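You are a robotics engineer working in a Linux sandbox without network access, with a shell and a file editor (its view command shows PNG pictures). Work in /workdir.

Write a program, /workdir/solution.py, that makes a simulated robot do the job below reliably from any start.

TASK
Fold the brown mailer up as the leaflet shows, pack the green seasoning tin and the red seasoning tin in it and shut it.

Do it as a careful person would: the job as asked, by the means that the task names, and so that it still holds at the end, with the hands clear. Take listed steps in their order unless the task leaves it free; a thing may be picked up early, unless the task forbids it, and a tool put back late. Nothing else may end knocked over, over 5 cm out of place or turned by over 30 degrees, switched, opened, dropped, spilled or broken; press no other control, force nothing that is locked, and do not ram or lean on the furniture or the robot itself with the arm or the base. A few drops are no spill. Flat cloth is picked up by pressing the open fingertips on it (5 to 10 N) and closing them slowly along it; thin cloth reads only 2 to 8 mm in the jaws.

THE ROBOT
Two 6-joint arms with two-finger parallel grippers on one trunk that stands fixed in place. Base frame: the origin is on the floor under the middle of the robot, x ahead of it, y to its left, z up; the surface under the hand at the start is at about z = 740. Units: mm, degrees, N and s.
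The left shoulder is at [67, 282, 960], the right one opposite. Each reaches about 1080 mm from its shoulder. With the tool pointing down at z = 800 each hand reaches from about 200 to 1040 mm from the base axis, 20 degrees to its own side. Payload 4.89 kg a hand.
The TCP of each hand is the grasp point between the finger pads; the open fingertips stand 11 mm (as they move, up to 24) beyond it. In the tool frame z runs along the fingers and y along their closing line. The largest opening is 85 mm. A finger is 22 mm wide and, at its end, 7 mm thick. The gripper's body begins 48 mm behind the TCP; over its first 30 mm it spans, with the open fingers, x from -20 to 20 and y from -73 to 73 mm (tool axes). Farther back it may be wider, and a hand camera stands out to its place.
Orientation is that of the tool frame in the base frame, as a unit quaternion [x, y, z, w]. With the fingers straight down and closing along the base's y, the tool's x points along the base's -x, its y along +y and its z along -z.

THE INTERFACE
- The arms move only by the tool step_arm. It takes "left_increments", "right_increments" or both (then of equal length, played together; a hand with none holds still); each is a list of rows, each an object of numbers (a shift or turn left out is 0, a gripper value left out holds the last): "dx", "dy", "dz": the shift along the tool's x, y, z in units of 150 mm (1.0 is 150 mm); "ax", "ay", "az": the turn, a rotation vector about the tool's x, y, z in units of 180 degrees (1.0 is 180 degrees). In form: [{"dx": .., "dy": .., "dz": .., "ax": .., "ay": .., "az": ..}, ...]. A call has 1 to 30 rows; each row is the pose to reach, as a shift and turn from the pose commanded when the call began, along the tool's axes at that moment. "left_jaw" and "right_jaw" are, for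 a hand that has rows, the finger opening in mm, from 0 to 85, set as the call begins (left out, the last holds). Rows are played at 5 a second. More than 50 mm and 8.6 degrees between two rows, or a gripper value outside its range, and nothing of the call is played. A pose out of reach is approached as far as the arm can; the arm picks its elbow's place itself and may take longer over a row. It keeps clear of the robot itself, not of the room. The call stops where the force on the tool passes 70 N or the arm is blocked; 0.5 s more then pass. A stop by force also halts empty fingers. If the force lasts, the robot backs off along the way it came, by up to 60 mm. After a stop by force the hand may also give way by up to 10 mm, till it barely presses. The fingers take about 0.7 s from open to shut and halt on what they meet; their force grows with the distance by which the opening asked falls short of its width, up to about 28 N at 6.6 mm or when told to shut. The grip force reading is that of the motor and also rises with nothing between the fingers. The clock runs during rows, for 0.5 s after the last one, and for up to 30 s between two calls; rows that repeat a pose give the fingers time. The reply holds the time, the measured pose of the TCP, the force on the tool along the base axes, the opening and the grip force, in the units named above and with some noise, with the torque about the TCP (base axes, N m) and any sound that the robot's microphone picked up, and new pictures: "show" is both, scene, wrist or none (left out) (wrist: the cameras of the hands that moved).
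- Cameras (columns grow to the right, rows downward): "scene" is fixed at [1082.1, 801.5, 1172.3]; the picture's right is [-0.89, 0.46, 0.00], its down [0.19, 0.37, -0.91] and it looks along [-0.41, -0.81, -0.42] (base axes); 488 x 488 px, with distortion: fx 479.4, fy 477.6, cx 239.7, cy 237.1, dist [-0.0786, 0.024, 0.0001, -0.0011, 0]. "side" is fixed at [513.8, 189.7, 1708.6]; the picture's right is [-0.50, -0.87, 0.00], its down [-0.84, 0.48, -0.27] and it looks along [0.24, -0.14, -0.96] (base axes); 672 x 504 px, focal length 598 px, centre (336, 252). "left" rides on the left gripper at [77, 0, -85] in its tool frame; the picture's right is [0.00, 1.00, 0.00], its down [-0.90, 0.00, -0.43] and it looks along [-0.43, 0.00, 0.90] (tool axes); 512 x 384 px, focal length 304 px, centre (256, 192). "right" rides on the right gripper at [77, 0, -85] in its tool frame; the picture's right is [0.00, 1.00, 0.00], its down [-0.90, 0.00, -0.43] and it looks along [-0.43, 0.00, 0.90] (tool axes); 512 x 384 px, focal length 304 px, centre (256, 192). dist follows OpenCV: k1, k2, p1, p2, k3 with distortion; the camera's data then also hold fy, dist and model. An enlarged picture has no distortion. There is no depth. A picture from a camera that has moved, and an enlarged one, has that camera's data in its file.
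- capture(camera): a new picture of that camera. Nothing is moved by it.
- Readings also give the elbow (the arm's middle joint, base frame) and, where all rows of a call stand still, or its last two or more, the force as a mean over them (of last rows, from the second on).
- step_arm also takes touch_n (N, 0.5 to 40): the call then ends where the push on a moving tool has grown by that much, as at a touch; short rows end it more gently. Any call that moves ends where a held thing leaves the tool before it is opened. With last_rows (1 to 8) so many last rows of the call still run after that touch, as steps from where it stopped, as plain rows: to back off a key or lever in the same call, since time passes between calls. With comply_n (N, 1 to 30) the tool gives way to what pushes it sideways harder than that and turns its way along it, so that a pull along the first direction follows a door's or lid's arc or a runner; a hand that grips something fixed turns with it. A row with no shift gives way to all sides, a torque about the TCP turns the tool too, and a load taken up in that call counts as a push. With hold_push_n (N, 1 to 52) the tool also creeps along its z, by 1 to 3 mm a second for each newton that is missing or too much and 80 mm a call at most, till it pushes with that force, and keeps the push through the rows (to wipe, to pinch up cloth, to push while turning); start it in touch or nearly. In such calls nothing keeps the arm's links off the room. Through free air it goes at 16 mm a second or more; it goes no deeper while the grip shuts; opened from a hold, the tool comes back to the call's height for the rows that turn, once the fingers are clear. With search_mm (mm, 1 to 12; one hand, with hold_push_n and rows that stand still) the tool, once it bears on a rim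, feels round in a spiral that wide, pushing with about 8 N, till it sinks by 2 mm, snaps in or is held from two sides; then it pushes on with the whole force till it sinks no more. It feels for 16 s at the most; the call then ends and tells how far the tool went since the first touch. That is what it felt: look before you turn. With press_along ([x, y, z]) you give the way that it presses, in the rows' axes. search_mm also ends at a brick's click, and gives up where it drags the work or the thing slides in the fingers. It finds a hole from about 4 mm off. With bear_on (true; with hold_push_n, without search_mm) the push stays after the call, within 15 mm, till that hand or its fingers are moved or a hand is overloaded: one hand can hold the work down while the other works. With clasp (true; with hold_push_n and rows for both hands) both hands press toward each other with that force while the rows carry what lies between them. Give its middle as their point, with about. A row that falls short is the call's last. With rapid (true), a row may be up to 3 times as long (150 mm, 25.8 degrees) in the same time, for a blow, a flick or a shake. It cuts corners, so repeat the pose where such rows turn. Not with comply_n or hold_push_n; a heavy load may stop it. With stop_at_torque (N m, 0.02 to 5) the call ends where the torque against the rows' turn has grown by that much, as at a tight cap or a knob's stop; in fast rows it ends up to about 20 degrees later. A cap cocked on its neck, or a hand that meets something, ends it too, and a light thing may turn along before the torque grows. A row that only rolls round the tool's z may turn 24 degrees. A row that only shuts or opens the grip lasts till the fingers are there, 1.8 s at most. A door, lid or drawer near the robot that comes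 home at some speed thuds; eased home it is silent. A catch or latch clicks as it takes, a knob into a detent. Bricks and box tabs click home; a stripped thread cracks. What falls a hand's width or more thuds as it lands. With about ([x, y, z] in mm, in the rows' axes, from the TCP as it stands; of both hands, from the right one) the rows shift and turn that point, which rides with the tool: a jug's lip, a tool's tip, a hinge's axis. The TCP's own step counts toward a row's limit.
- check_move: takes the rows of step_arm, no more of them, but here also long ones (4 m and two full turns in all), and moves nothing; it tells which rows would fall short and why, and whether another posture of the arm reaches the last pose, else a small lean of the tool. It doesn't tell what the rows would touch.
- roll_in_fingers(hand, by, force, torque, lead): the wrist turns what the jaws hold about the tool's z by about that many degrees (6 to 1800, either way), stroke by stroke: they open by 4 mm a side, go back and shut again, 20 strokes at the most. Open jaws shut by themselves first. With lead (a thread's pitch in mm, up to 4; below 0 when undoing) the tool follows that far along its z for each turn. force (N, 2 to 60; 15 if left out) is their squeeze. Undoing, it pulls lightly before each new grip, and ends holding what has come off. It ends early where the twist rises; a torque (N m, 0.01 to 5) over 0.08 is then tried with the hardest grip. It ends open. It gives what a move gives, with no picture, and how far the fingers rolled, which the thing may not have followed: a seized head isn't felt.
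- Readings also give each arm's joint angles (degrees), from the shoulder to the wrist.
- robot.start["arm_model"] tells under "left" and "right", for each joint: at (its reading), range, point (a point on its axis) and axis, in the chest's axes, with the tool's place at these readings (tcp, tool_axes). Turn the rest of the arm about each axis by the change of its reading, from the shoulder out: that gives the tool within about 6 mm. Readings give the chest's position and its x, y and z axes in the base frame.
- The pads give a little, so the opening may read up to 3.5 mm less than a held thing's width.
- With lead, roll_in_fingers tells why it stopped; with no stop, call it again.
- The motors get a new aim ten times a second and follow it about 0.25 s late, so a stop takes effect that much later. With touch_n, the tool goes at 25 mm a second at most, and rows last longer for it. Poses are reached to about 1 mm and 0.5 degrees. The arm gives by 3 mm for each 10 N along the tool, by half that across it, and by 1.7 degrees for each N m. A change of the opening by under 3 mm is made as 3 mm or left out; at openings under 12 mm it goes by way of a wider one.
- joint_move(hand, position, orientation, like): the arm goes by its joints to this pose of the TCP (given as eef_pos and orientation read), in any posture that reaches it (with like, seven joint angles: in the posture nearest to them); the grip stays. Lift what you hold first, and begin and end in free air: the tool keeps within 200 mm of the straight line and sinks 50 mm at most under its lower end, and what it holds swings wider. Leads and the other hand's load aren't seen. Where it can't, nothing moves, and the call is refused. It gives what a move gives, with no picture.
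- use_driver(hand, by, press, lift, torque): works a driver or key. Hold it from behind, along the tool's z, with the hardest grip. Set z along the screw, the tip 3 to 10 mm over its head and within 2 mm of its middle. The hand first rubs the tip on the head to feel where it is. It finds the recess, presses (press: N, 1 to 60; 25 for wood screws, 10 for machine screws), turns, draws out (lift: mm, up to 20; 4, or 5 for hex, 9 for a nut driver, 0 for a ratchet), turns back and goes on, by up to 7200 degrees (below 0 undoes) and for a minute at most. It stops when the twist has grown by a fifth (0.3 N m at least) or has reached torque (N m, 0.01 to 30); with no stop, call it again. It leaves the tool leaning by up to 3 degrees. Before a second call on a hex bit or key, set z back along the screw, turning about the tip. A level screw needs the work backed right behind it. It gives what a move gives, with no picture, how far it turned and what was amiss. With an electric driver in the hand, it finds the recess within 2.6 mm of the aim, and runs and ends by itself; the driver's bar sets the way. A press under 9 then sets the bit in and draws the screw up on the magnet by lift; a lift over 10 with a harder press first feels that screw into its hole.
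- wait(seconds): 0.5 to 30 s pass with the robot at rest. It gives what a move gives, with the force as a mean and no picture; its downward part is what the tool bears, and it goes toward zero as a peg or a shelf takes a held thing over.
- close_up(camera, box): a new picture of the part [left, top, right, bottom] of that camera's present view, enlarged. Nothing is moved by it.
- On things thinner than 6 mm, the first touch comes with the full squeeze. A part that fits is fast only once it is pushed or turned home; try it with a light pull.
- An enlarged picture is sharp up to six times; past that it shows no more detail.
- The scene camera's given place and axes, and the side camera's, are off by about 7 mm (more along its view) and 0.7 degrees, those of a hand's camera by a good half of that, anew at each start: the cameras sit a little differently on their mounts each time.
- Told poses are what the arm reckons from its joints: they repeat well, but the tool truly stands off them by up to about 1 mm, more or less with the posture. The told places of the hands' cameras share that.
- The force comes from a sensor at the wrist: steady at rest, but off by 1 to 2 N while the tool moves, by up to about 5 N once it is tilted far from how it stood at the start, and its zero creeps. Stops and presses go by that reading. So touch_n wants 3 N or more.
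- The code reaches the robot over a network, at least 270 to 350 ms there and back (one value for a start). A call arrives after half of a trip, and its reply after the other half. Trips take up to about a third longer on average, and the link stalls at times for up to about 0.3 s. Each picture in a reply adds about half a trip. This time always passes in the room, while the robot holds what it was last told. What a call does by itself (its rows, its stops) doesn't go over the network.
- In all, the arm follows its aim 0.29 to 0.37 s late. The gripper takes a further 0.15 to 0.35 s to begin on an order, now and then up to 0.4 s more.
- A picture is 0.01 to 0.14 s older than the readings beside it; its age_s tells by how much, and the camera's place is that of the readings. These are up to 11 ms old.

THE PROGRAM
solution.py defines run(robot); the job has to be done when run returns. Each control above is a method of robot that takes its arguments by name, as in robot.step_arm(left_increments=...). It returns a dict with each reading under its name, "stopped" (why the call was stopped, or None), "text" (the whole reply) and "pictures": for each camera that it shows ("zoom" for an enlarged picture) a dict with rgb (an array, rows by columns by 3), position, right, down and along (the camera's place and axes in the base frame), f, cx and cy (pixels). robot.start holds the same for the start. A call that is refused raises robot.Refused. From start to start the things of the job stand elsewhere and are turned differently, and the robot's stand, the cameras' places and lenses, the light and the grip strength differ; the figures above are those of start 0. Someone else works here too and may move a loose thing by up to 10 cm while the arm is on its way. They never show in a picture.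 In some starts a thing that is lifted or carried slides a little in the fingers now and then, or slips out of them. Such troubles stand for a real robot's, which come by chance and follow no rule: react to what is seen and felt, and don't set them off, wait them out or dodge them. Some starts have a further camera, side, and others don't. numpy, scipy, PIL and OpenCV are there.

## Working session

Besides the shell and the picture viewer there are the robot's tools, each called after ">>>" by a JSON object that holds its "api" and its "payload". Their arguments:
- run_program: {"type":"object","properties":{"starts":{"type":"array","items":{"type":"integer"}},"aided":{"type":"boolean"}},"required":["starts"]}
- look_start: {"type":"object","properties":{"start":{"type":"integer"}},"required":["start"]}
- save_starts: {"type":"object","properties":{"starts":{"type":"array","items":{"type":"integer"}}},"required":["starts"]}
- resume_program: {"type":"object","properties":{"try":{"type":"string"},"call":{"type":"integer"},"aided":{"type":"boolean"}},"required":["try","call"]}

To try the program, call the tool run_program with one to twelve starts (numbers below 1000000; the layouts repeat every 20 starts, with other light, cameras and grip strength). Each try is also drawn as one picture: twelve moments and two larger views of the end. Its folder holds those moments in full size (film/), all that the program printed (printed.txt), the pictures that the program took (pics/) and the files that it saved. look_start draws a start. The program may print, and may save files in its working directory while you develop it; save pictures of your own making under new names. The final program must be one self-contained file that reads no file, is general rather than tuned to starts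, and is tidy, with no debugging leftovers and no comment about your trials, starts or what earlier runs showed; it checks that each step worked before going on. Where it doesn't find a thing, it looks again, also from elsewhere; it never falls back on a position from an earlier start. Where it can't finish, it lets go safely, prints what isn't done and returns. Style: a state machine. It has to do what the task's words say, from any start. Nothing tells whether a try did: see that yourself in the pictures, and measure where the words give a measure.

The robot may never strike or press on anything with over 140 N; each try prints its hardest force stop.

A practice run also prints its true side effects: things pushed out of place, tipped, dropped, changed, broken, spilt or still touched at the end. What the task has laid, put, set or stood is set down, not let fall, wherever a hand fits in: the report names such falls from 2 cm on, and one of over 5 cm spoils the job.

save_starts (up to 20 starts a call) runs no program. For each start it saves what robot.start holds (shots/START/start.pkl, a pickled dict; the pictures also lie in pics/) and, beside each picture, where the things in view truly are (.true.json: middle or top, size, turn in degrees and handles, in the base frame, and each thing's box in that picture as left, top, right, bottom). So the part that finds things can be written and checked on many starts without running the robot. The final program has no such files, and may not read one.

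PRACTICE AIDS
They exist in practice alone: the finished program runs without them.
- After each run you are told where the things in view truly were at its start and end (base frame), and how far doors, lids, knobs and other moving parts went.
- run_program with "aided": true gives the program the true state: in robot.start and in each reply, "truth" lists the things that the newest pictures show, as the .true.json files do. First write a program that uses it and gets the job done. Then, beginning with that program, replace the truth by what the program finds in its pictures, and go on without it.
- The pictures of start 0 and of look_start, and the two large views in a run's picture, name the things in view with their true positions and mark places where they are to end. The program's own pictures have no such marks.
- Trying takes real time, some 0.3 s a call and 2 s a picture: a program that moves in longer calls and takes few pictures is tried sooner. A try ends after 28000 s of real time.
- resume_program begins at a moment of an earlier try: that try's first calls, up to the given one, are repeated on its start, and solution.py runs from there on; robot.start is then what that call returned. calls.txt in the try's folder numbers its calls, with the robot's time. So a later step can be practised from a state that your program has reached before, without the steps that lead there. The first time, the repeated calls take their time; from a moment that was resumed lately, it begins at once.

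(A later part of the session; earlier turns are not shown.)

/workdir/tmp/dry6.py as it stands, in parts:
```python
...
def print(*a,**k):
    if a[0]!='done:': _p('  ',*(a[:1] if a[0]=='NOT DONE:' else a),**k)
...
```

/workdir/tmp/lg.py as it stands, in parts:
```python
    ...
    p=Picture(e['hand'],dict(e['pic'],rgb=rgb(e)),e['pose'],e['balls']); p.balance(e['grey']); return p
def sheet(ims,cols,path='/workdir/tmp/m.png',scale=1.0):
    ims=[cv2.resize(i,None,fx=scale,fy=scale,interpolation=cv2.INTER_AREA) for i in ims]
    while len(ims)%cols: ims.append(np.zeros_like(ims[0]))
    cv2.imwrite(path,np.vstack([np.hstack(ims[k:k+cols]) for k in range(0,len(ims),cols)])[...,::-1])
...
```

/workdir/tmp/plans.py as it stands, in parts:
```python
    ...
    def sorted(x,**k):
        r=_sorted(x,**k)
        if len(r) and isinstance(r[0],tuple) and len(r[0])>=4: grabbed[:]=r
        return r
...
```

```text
truly, at the start (base frame, mm): brown mailer middle [393.0, 576.0, 741.0], turned -68.0 degrees; seasoning tin middle [481.0, 201.0, 756.0], turned 116.0 degrees; brown mailer inside top [397.0, 577.0, 743.0], turned -68.0 degrees; seasoning tin middle [391.0, 158.0, 756.0], turned 116.0 degrees; brown mailer right outer wall middle [441.0, 460.0, 741.0], turned to -0.0 degrees (shut 90.0, open 0.0); brown mailer right wall top middle [454.0, 428.0, 741.0], turned to 0.0 degrees (shut 90.0, open 0.0); prep board middle [436.0, 179.0, 743.0], turned 116.0 degrees; brown mailer right front ear middle [359.0, 438.0, 741.0], turned to -0.0 degrees (shut 90.0, open 0.0); brown mailer right back ear middle [514.0, 502.0, 741.0], turned to 0.0 degrees (shut 90.0, open 0.0); brown mailer right inner wall middle [467.0, 396.0, 741.0], turned to 0.0 degrees (shut 90.0,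 open 0.0); brown mailer front wall middle [315.0, 543.0, 741.0], turned to 0.0 degrees (shut 90.0, open 0.0); brown mailer back wall middle [473.0, 608.0, 741.0], turned to -0.0 degrees (shut 90.0, open 0.0); brown mailer right lid wing middle [590.0, 543.0, 741.0], turned to 0.0 degrees (shut 90.0, open 0.0); brown mailer lid middle [550.0, 640.0, 741.0], turned to -0.0 degrees (shut 90.0, open 0.0); brown mailer left outer wall middle [346.0, 691.0, 741.0], turned to -0.0 degrees (shut 90.0, open 0.0); brown mailer left front ear middle [272.0, 649.0, 741.0], turned to -0.0 degrees (shut 90.0, open 0.0)
truly, at the end (base frame, mm): brown mailer middle [570.0, 374.0, 741.0], turned -74.0 degrees; seasoning tin middle [583.0, 338.0, 752.0], turned -164.0 degrees; brown mailer inside top [574.0, 375.0, 743.0], turned -74.0 degrees; seasoning tin middle [564.0, 410.0, 752.0], turned -165.0 degrees; brown mailer left wall top middle [545.0, 460.0, 804.0], turned to 93.3 degrees (shut 90.0, open 0.0); brown mailer left front ear middle [516.0, 452.0, 772.0], turned to 89.5 degrees (shut 90.0, open 0.0); brown mailer left outer wall middle [545.0, 464.0, 773.0], turned to 89.6 degrees (shut 90.0, open 0.0); brown mailer left lid wing middle [550.0, 449.0, 780.0], turned to 100.7 degrees (shut 90.0, open 0.0); brown mailer left inner wall middle [546.0, 457.0, 773.0], turned to 86.0 degrees (shut 90.0, open 0.0); brown mailer lid middle [571.0, 374.0, 802.0], turned to 91.4 degrees (shut 90.0, open 0.0); brown mailer left back ear middle [574.0, 468.0, 771.0], turned to 89.5 degrees (shut 90.0, open 0.0); brown mailer front wall middle [518.0, 359.0, 773.0], turned to 89.3 degrees (shut 90.0, open 0.0); brown mailer tuck flap middle [521.0, 360.0, 772.0], turned to 88.2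 degrees (shut 90.0, open 0.0)
truly, parts that move: brown mailer right outer wall turns from 90 (shut) to 0 (open) degrees: -0 at the start, -0.1 to 90.4 on the way, 89.6 at the end; brown mailer right wall top turns from 90 (shut) to 0 (open) degrees: 0 at the start, 0 to 99.1 on the way, 93.7 at the end; brown mailer right front ear turns from 90 (shut) to 0 (open) degrees: -0 at the start, -42.4 to 152.8 on the way, 89.5 at the end; brown mailer right back ear turns from 90 (shut) to 0 (open) degrees: 0 at the start, -29.4 to 150.8 on the way, 89.5 at the end; brown mailer right inner wall turns from 90 (shut) to 0 (open) degrees: 0 at the start, 0 to 106.4 on the way, 85.7 at the end; brown mailer front wall turns from 90 (shut) to 0 (open) degrees: 0 at the start, 0 to 151.9 on the way, 89.3 at the end; brown mailer back wall turns from 90 (shut) to 0 (open) degrees: -0 at the start, -0 to 148.6 on the way, 91 at the end; brown mailer right lid wing turns from 90 (shut) to 0 (open) degrees: 0 at the start, 0 to 168.8 on the way, 100.1 at the end
done: survey the table
done: move the board aside
done: calibrate the cameras on the blank
done: crease the front wall
done: crease the tuck flap
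done: fold the back wall up
done: fold the front wall up
done: fold the first back ear in
done: fold the first front ear in
done: stand the walls upright
done: crease the first side
done: roll the first side over
done: fold the second back ear in
done: fold the second front ear in
trouble (crease the second side): the edge still lies on the table
trouble (crease the second side): the edge still lies on the table
done: crease the second side
done: roll the second side over
done: fold one wing in
done: fold the other wing in
done: fold the tuck flap
done: pack the green tin
done: pack the red tin
done: shut the lid
done: put the board back

start 119: the program ran to its end; ended at 2004 s after 638 calls; force stops 0; side effects: none; picture: runs/089_start119/film.png
truly, at the start (base frame, mm): brown mailer middle [755.0, 68.0, 741.0], turned -74.0 degrees; seasoning tin middle [629.0, -246.0, 756.0], turned 16.0 degrees; brown mailer inside top [759.0, 69.0, 743.0], turned -74.0 degrees; seasoning tin middle [602.0, -149.0, 756.0], turned 16.0 degrees; brown mailer left front ear middle [643.0, 154.0, 741.0], turned to -0.0 degrees (shut 90.0, open 0.0); brown mailer left inner wall middle [701.0, 255.0, 741.0], turned to 0.0 degrees (shut 90.0, open 0.0); brown mailer left wall top middle [710.0, 222.0, 741.0], turned to 0.0 degrees (shut 90.0, open 0.0); brown mailer left outer wall middle [720.0, 188.0, 741.0], turned to -0.0 degrees (shut 90.0, open 0.0); prep board middle [615.0, -198.0, 743.0], turned 16.0 degrees; brown mailer front wall middle [674.0, 44.0, 741.0], turned to 0.0 degrees (shut 90.0, open 0.0); brown mailer left back ear middle [804.0, 201.0, 741.0], turned to 0.0 degrees (shut 90.0, open 0.0); brown mailer right inner wall middle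 [810.0, -118.0, 741.0], turned to 0.0 degrees (shut 90.0, open 0.0); brown mailer right front ear middle [707.0, -65.0, 741.0], turned to -0.0 degrees (shut 90.0, open 0.0); brown mailer right wall top middle [800.0, -85.0, 741.0], turned to 0.0 degrees (shut 90.0, open 0.0); brown mailer back wall middle [838.0, 92.0, 741.0], turned to -0.0 degrees (shut 90.0, open 0.0); brown mailer right outer wall middle [790.0, -52.0, 741.0], turned to -0.0 degrees (shut 90.0, open 0.0)
truly, at the end (base frame, mm): brown mailer middle [726.0, 21.0, 741.0], turned -134.0 degrees; seasoning tin middle [701.0, -11.0, 752.0], turned 136.0 degrees; brown mailer inside top [728.0, 19.0, 743.0], turned -134.0 degrees; seasoning tin middle [753.0, 43.0, 752.0], turned 136.0 degrees
truly, parts that move: brown mailer left front ear turns from 90 (shut) to 0 (open) degrees: -0 at the start, -27.9 to 158.8 on the way, 90 at the end; brown mailer left inner wall turns from 90 (shut) to 0 (open) degrees: 0 at the start, 0 to 111 on the way, 86.2 at the end; brown mailer left wall top turns from 90 (shut) to 0 (open) degrees: 0 at the start, 0 to 94.9 on the way, 93.1 at the end; brown mailer left outer wall turns from 90 (shut) to 0 (open) degrees: -0 at the start, -0.1 to 90.5 on the way, 89.6 at the end; brown mailer front wall turns from 90 (shut) to 0 (open) degrees: 0 at the start, 0 to 148.5 on the way, 89.3 at the end; brown mailer left back ear turns from 90 (shut) to 0 (open) degrees: 0 at the start, -38.6 to 166.7 on the way, 90 at the end; brown mailer right inner wall turns from 90 (shut) to 0 (open) degrees: 0 at the start, 0 to 109.2 on the way, 88 at the end; brown mailer right front ear turns from 90 (shut) to 0 (open) degrees: -0 at the start, -27.9 to 153.8 on the way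, 89.5 at the end
done: survey the table
done: move the board aside
done: calibrate the cameras on the blank
done: crease the front wall
done: crease the tuck flap
done: fold the back wall up
done: fold the front wall up
done: fold the first back ear in
done: fold the first front ear in
done: stand the walls upright
done: crease the first side
done: roll the first side over
done: fold the second back ear in
done: fold the second front ear in
done: crease the second side
done: roll the second side over
done: fold one wing in
done: fold the other wing in
done: fold the tuck flap
done: pack the green tin
done: pack the red tin
done: shut the lid
done: put the board back

start 103: the program ran to its end; ended at 2478 s after 794 calls; force stops 1, the hardest at 70 N; side effects: none; picture: runs/089_start103/film.png
truly, at the start (base frame, mm): brown mailer middle [361.0, 694.0, 741.0], turned -97.0 degrees; seasoning tin middle [381.0, 298.0, 756.0], turned 31.0 degrees; brown mailer inside top [365.0, 693.0, 743.0], turned -97.0 degrees; seasoning tin middle [330.0, 384.0, 756.0], turned 31.0 degrees; brown mailer right inner wall middle [337.0, 501.0, 741.0], turned to 0.0 degrees (shut 90.0, open 0.0); brown mailer right wall top middle [341.0, 535.0, 741.0], turned to 0.0 degrees (shut 90.0, open 0.0); brown mailer right outer wall middle [346.0, 570.0, 741.0], turned to -0.0 degrees (shut 90.0, open 0.0); brown mailer right back ear middle [430.0, 571.0, 741.0], turned to 0.0 degrees (shut 90.0, open 0.0); prep board middle [356.0, 341.0, 743.0], turned 31.0 degrees; brown mailer right front ear middle [263.0, 591.0, 741.0], turned to -0.0 degrees (shut 90.0, open 0.0); brown mailer right lid wing middle [516.0, 569.0, 741.0], turned to 0.0 degrees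 (shut 90.0, open 0.0); brown mailer back wall middle [446.0, 684.0, 741.0], turned to -0.0 degrees (shut 90.0, open 0.0); brown mailer front wall middle [276.0, 704.0, 741.0], turned to 0.0 degrees (shut 90.0, open 0.0); brown mailer lid middle [529.0, 673.0, 741.0], turned to -0.0 degrees (shut 90.0, open 0.0); brown mailer tuck flap middle [608.0, 664.0, 741.0], turned to -0.0 degrees (shut 90.0, open 0.0); brown mailer left back ear middle [458.0, 797.0, 741.0], turned to 0.0 degrees (shut 90.0, open 0.0)
truly, at the end (base frame, mm): brown mailer middle [500.0, 149.0, 741.0], turned -180.0 degrees; seasoning tin middle [462.0, 144.0, 752.0], turned -90.0 degrees; brown mailer inside top [500.0, 145.0, 743.0], turned -180.0 degrees; seasoning tin middle [536.0, 144.0, 752.0], turned 90.0 degrees; prep board middle [359.0, 340.0, 743.0], turned 31.0 degrees
truly, parts that move: brown mailer right inner wall turns from 90 (shut) to 0 (open) degrees: 0 at the start, 0 to 123.3 on the way, 88 at the end; brown mailer right wall top turns from 90 (shut) to 0 (open) degrees: 0 at the start, -0.3 to 94.4 on the way, 91.3 at the end; brown mailer right outer wall turns from 90 (shut) to 0 (open) degrees: -0 at the start, -0.8 to 90.5 on the way, 89.6 at the end; brown mailer right back ear turns from 90 (shut) to 0 (open) degrees: 0 at the start, -36.2 to 151.1 on the way, 89.5 at the end; brown mailer right front ear turns from 90 (shut) to 0 (open) degrees: -0 at the start, -36.5 to 154.7 on the way, 89.7 at the end; brown mailer right lid wing turns from 90 (shut) to 0 (open) degrees: 0 at the start, -2.3 to 161.3 on the way, 95.3 at the end; brown mailer back wall turns from 90 (shut) to 0 (open) degrees: -0 at the start, -0 to 150.1 on the way, 91 at the end; brown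 mailer front wall turns from 90 (shut) to 0 (open) degrees: 0 at the start, 0 to 150.5 on the way, 89.4 at the end
done: survey the table
done: move the board aside
done: calibrate the cameras on the blank
done: crease the front wall
done: crease the tuck flap
done: fold the back wall up
done: fold the front wall up
done: fold the first back ear in
done: fold the first front ear in
done: stand the walls upright
done: crease the first side
trouble (roll the first side over): the right hand was stopped: stopped in row 10 (left hand): the force on the tool passed its limit at 70 N (the readings are from after the stop); the commanded pose is now the measured one
trouble (roll the first side over): the side wall is not locked
done: roll the first side over
done: fold the second back ear in
done: fold the second front ear in
trouble (crease the second side): the right hand was stopped: out of reach
trouble (crease the second side): the right hand was stopped: out of reach
done: crease the second side
done: roll the second side over
done: fold one wing in
done: fold the other wing in
trouble (fold the tuck flap): the tuck flap does not stay folded, with the lid leaning back
done: fold the tuck flap
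done: pack the green tin
done: pack the red tin
done: shut the lid
done: put the board back

start 111: the program ran to its end; ended at 2018 s after 631 calls; force stops 0; side effects: none; picture: runs/089_start111/film.png
truly, at the start (base frame, mm): brown mailer middle [760.0, 51.0, 741.0], turned -156.0 degrees; seasoning tin middle [537.0, -138.0, 756.0], turned -166.0 degrees; brown mailer inside top [762.0, 47.0, 743.0], turned -156.0 degrees; seasoning tin middle [562.0, -235.0, 756.0], turned -166.0 degrees; prep board middle [550.0, -187.0, 743.0], turned -166.0 degrees; brown mailer right lid wing middle [731.0, -147.0, 741.0], turned to 0.0 degrees (shut 90.0, open 0.0); brown mailer right back ear middle [689.0, -72.0, 741.0], turned to 0.0 degrees (shut 90.0, open 0.0); brown mailer right inner wall middle [582.0, -27.0, 741.0], turned to 0.0 degrees (shut 90.0, open 0.0); brown mailer right wall top middle [613.0, -13.0, 741.0], turned to 0.0 degrees (shut 90.0, open 0.0); brown mailer right front ear middle [622.0, 83.0, 741.0], turned to -0.0 degrees (shut 90.0, open 0.0); brown mailer right outer wall middle [645.0, 1.0, 741.0], turned to -0.0 degrees (shut 90.0, open 0.0); brown mailer tuck flap middle [860.0, -178.0, 741.0], turned to -0.0 degrees (shut 90.0, open 0.0); brown mailer lid middle [828.0, -105.0, 741.0], turned to -0.0 degrees (shut 90.0, open 0.0); brown mailer front wall middle [726.0, 129.0, 741.0], turned to 0.0 degrees (shut 90.0, open 0.0); brown mailer back wall middle [794.0, -28.0, 741.0], turned to -0.0 degrees (shut 90.0, open 0.0); brown mailer left front ear middle [831.0, 173.0, 741.0], turned to -0.0 degrees (shut 90.0, open 0.0)
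truly, at the end (base frame, mm): brown mailer middle [725.0, -102.0, 741.0], turned -108.0 degrees; seasoning tin middle [717.0, -140.0, 752.0], turned 161.0 degrees; brown mailer inside top [729.0, -103.0, 743.0], turned -108.0 degrees; seasoning tin middle [741.0, -69.0, 752.0], turned 162.0 degrees
truly, parts that move: brown mailer right lid wing turns from 90 (shut) to 0 (open) degrees: 0 at the start, 0 to 169.2 on the way, 99.3 at the end; brown mailer right back ear turns from 90 (shut) to 0 (open) degrees: 0 at the start, -30.4 to 152.1 on the way, 89.5 at the end; brown mailer right inner wall turns from 90 (shut) to 0 (open) degrees: 0 at the start, 0 to 109.4 on the way, 85.7 at the end; brown mailer right wall top turns from 90 (shut) to 0 (open) degrees: 0 at the start, 0 to 99.3 on the way, 93.6 at the end; brown mailer right front ear turns from 90 (shut) to 0 (open) degrees: -0 at the start, -27.8 to 153.8 on the way, 89.5 at the end; brown mailer right outer wall turns from 90 (shut) to 0 (open) degrees: -0 at the start, -0.1 to 90.4 on the way, 89.6 at the end; brown mailer tuck flap turns from 90 (shut) to 0 (open) degrees: -0 at the start, -0 to 115.5 on the way, 88.9 at the end; brown mailer lid turns from 90 (shut) to 0 (open) degrees: -0 at the start, -36.7 to 90.8 on the way, 90.7 at the end
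done: survey the table
done: move the board aside
done: calibrate the cameras on the blank
done: crease the front wall
done: crease the tuck flap
done: fold the back wall up
done: fold the front wall up
done: fold the first back ear in
done: fold the first front ear in
done: stand the walls upright
done: crease the first side
done: roll the first side over
done: fold the second back ear in
done: fold the second front ear in
done: crease the second side
done: roll the second side over
done: fold one wing in
done: fold the other wing in
done: fold the tuck flap
done: pack the green tin
done: pack the red tin
done: shut the lid
done: put the board back

start 114: the program ran to its end; ended at 2332 s after 732 calls; force stops 0; side effects: none; picture: runs/089_start114/film.png
truly, at the start (base frame, mm): brown mailer middle [800.0, 112.0, 741.0], turned -136.0 degrees; seasoning tin middle [664.0, -176.0, 756.0], turned -173.0 degrees; brown mailer inside top [803.0, 109.0, 743.0], turned -136.0 degrees; seasoning tin middle [677.0, -275.0, 756.0], turned -173.0 degrees; prep board middle [670.0, -225.0, 743.0], turned -173.0 degrees; brown mailer front wall middle [741.0, 173.0, 741.0], turned to 0.0 degrees (shut 90.0, open 0.0); brown mailer right front ear middle [660.0, 94.0, 741.0], turned to -0.0 degrees (shut 90.0, open 0.0); brown mailer left front ear middle [824.0, 251.0, 741.0], turned to -0.0 degrees (shut 90.0, open 0.0); brown mailer right outer wall middle [710.0, 26.0, 741.0], turned to -0.0 degrees (shut 90.0, open 0.0); brown mailer right inner wall middle [660.0, -22.0, 741.0], turned to 0.0 degrees (shut 90.0, open 0.0); brown mailer right wall top middle [685.0, 1.0, 741.0], turned to 0.0 degrees (shut 90.0, open 0.0); brown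 mailer left outer wall middle [891.0, 198.0, 741.0], turned to -0.0 degrees (shut 90.0, open 0.0); brown mailer back wall middle [859.0, 50.0, 741.0], turned to -0.0 degrees (shut 90.0, open 0.0); brown mailer left wall top middle [916.0, 222.0, 741.0], turned to 0.0 degrees (shut 90.0, open 0.0); brown mailer right back ear middle [776.0, -28.0, 741.0], turned to 0.0 degrees (shut 90.0, open 0.0); brown mailer left inner wall middle [940.0, 246.0, 741.0], turned to 0.0 degrees (shut 90.0, open 0.0)
truly, at the end (base frame, mm): brown mailer middle [700.0, 26.0, 741.0], turned -45.0 degrees; seasoning tin middle [729.0, 4.0, 752.0], turned -135.0 degrees; brown mailer inside top [703.0, 29.0, 743.0], turned -45.0 degrees; seasoning tin middle [676.0, 56.0, 752.0], turned -135.0 degrees
truly, parts that move: brown mailer front wall turns from 90 (shut) to 0 (open) degrees: 0 at the start, 0 to 150.6 on the way, 89.3 at the end; brown mailer right front ear turns from 90 (shut) to 0 (open) degrees: -0 at the start, -36.9 to 153.1 on the way, 89.6 at the end; brown mailer left front ear turns from 90 (shut) to 0 (open) degrees: -0 at the start, -36.9 to 160.4 on the way, 89.5 at the end; brown mailer right outer wall turns from 90 (shut) to 0 (open) degrees: -0 at the start, -0 to 90.4 on the way, 89.6 at the end; brown mailer right inner wall turns from 90 (shut) to 0 (open) degrees: 0 at the start, 0 to 104.5 on the way, 85.7 at the end; brown mailer right wall top turns from 90 (shut) to 0 (open) degrees: 0 at the start, 0 to 99 on the way, 93.6 at the end; brown mailer left outer wall turns from 90 (shut) to 0 (open) degrees: -0 at the start, -0.3 to 90.5 on the way, 89.6 at the end; brown mailer back wall turns from 90 (shut) to 0 (open) degrees: -0 at the start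, -0 to 149.6 on the way, 91 at the end
done: survey the table
done: move the board aside
done: calibrate the cameras on the blank
done: crease the front wall
done: crease the tuck flap
done: fold the back wall up
done: fold the front wall up
done: fold the first back ear in
done: fold the first front ear in
done: stand the walls upright
done: crease the first side
done: roll the first side over
done: fold the second back ear in
done: fold the second front ear in
done: crease the second side
done: roll the second side over
done: fold one wing in
done: fold the other wing in
done: fold the tuck flap
done: pack the green tin
done: pack the red tin
done: shut the lid
done: put the board back

start 105: the program ran to its end; ended at 1925 s after 593 calls; force stops 0; side effects: none; picture: runs/089_start105/film.png
truly, at the start (base frame, mm): brown mailer middle [825.0, 225.0, 741.0], turned -168.0 degrees; seasoning tin middle [507.0, 31.0, 756.0], turned -170.0 degrees; brown mailer inside top [825.0, 221.0, 743.0], turned -168.0 degrees; seasoning tin middle [524.0, -68.0, 756.0], turned -170.0 degrees; brown mailer right front ear middle [695.0, 283.0, 741.0], turned to -0.0 degrees (shut 90.0, open 0.0); prep board middle [515.0, -18.0, 743.0], turned -170.0 degrees; brown mailer right inner wall middle [635.0, 183.0, 741.0], turned to 0.0 degrees (shut 90.0, open 0.0); brown mailer right wall top middle [668.0, 191.0, 741.0], turned to 0.0 degrees (shut 90.0, open 0.0); brown mailer right lid wing middle [758.0, 37.0, 741.0], turned to 0.0 degrees (shut 90.0, open 0.0); brown mailer right outer wall middle [702.0, 198.0, 741.0], turned to -0.0 degrees (shut 90.0, open 0.0); brown mailer front wall middle [806.0, 308.0, 741.0], turned to 0.0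 degrees (shut 90.0, open 0.0); brown mailer tuck flap middle [878.0, -19.0, 741.0], turned to -0.0 degrees (shut 90.0, open 0.0); brown mailer right back ear middle [732.0, 118.0, 741.0], turned to 0.0 degrees (shut 90.0, open 0.0); brown mailer lid middle [861.0, 60.0, 741.0], turned to -0.0 degrees (shut 90.0, open 0.0)
truly, at the end (base frame, mm): brown mailer middle [726.0, 73.0, 741.0], turned -134.0 degrees; seasoning tin middle [701.0, 41.0, 752.0], turned 135.0 degrees; brown mailer inside top [729.0, 70.0, 743.0], turned -134.0 degrees; seasoning tin middle [754.0, 95.0, 752.0], turned -45.0 degrees
truly, parts that move: brown mailer right front ear turns from 90 (shut) to 0 (open) degrees: -0 at the start, -30.8 to 152.6 on the way, 89.5 at the end; brown mailer right inner wall turns from 90 (shut) to 0 (open) degrees: 0 at the start, 0 to 109.3 on the way, 88.4 at the end; brown mailer right wall top turns from 90 (shut) to 0 (open) degrees: 0 at the start, 0 to 98.1 on the way, 90.9 at the end; brown mailer right lid wing turns from 90 (shut) to 0 (open) degrees: 0 at the start, 0 to 162.1 on the way, 94.6 at the end; brown mailer right outer wall turns from 90 (shut) to 0 (open) degrees: -0 at the start, -0 to 90.4 on the way, 89.6 at the end; brown mailer front wall turns from 90 (shut) to 0 (open) degrees: 0 at the start, 0 to 149.2 on the way, 89.3 at the end; brown mailer tuck flap turns from 90 (shut) to 0 (open) degrees: -0 at the start, -0 to 115.4 on the way, 88.8 at the end; brown mailer right back ear turns from 90 (shut) to 0 (open) degrees: 0 at the start, -27.8 to 152.9 on the way, 89.5 at the end
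done: survey the table
done: move the board aside
done: calibrate the cameras on the blank
done: crease the front wall
done: crease the tuck flap
done: fold the back wall up
done: fold the front wall up
done: fold the first back ear in
done: fold the first front ear in
done: stand the walls upright
done: crease the first side
done: roll the first side over
done: fold the second back ear in
done: fold the second front ear in
done: crease the second side
done: roll the second side over
done: fold one wing in
done: fold the other wing in
done: fold the tuck flap
done: pack the green tin
done: pack the red tin
done: shut the lid
done: put the board back
```

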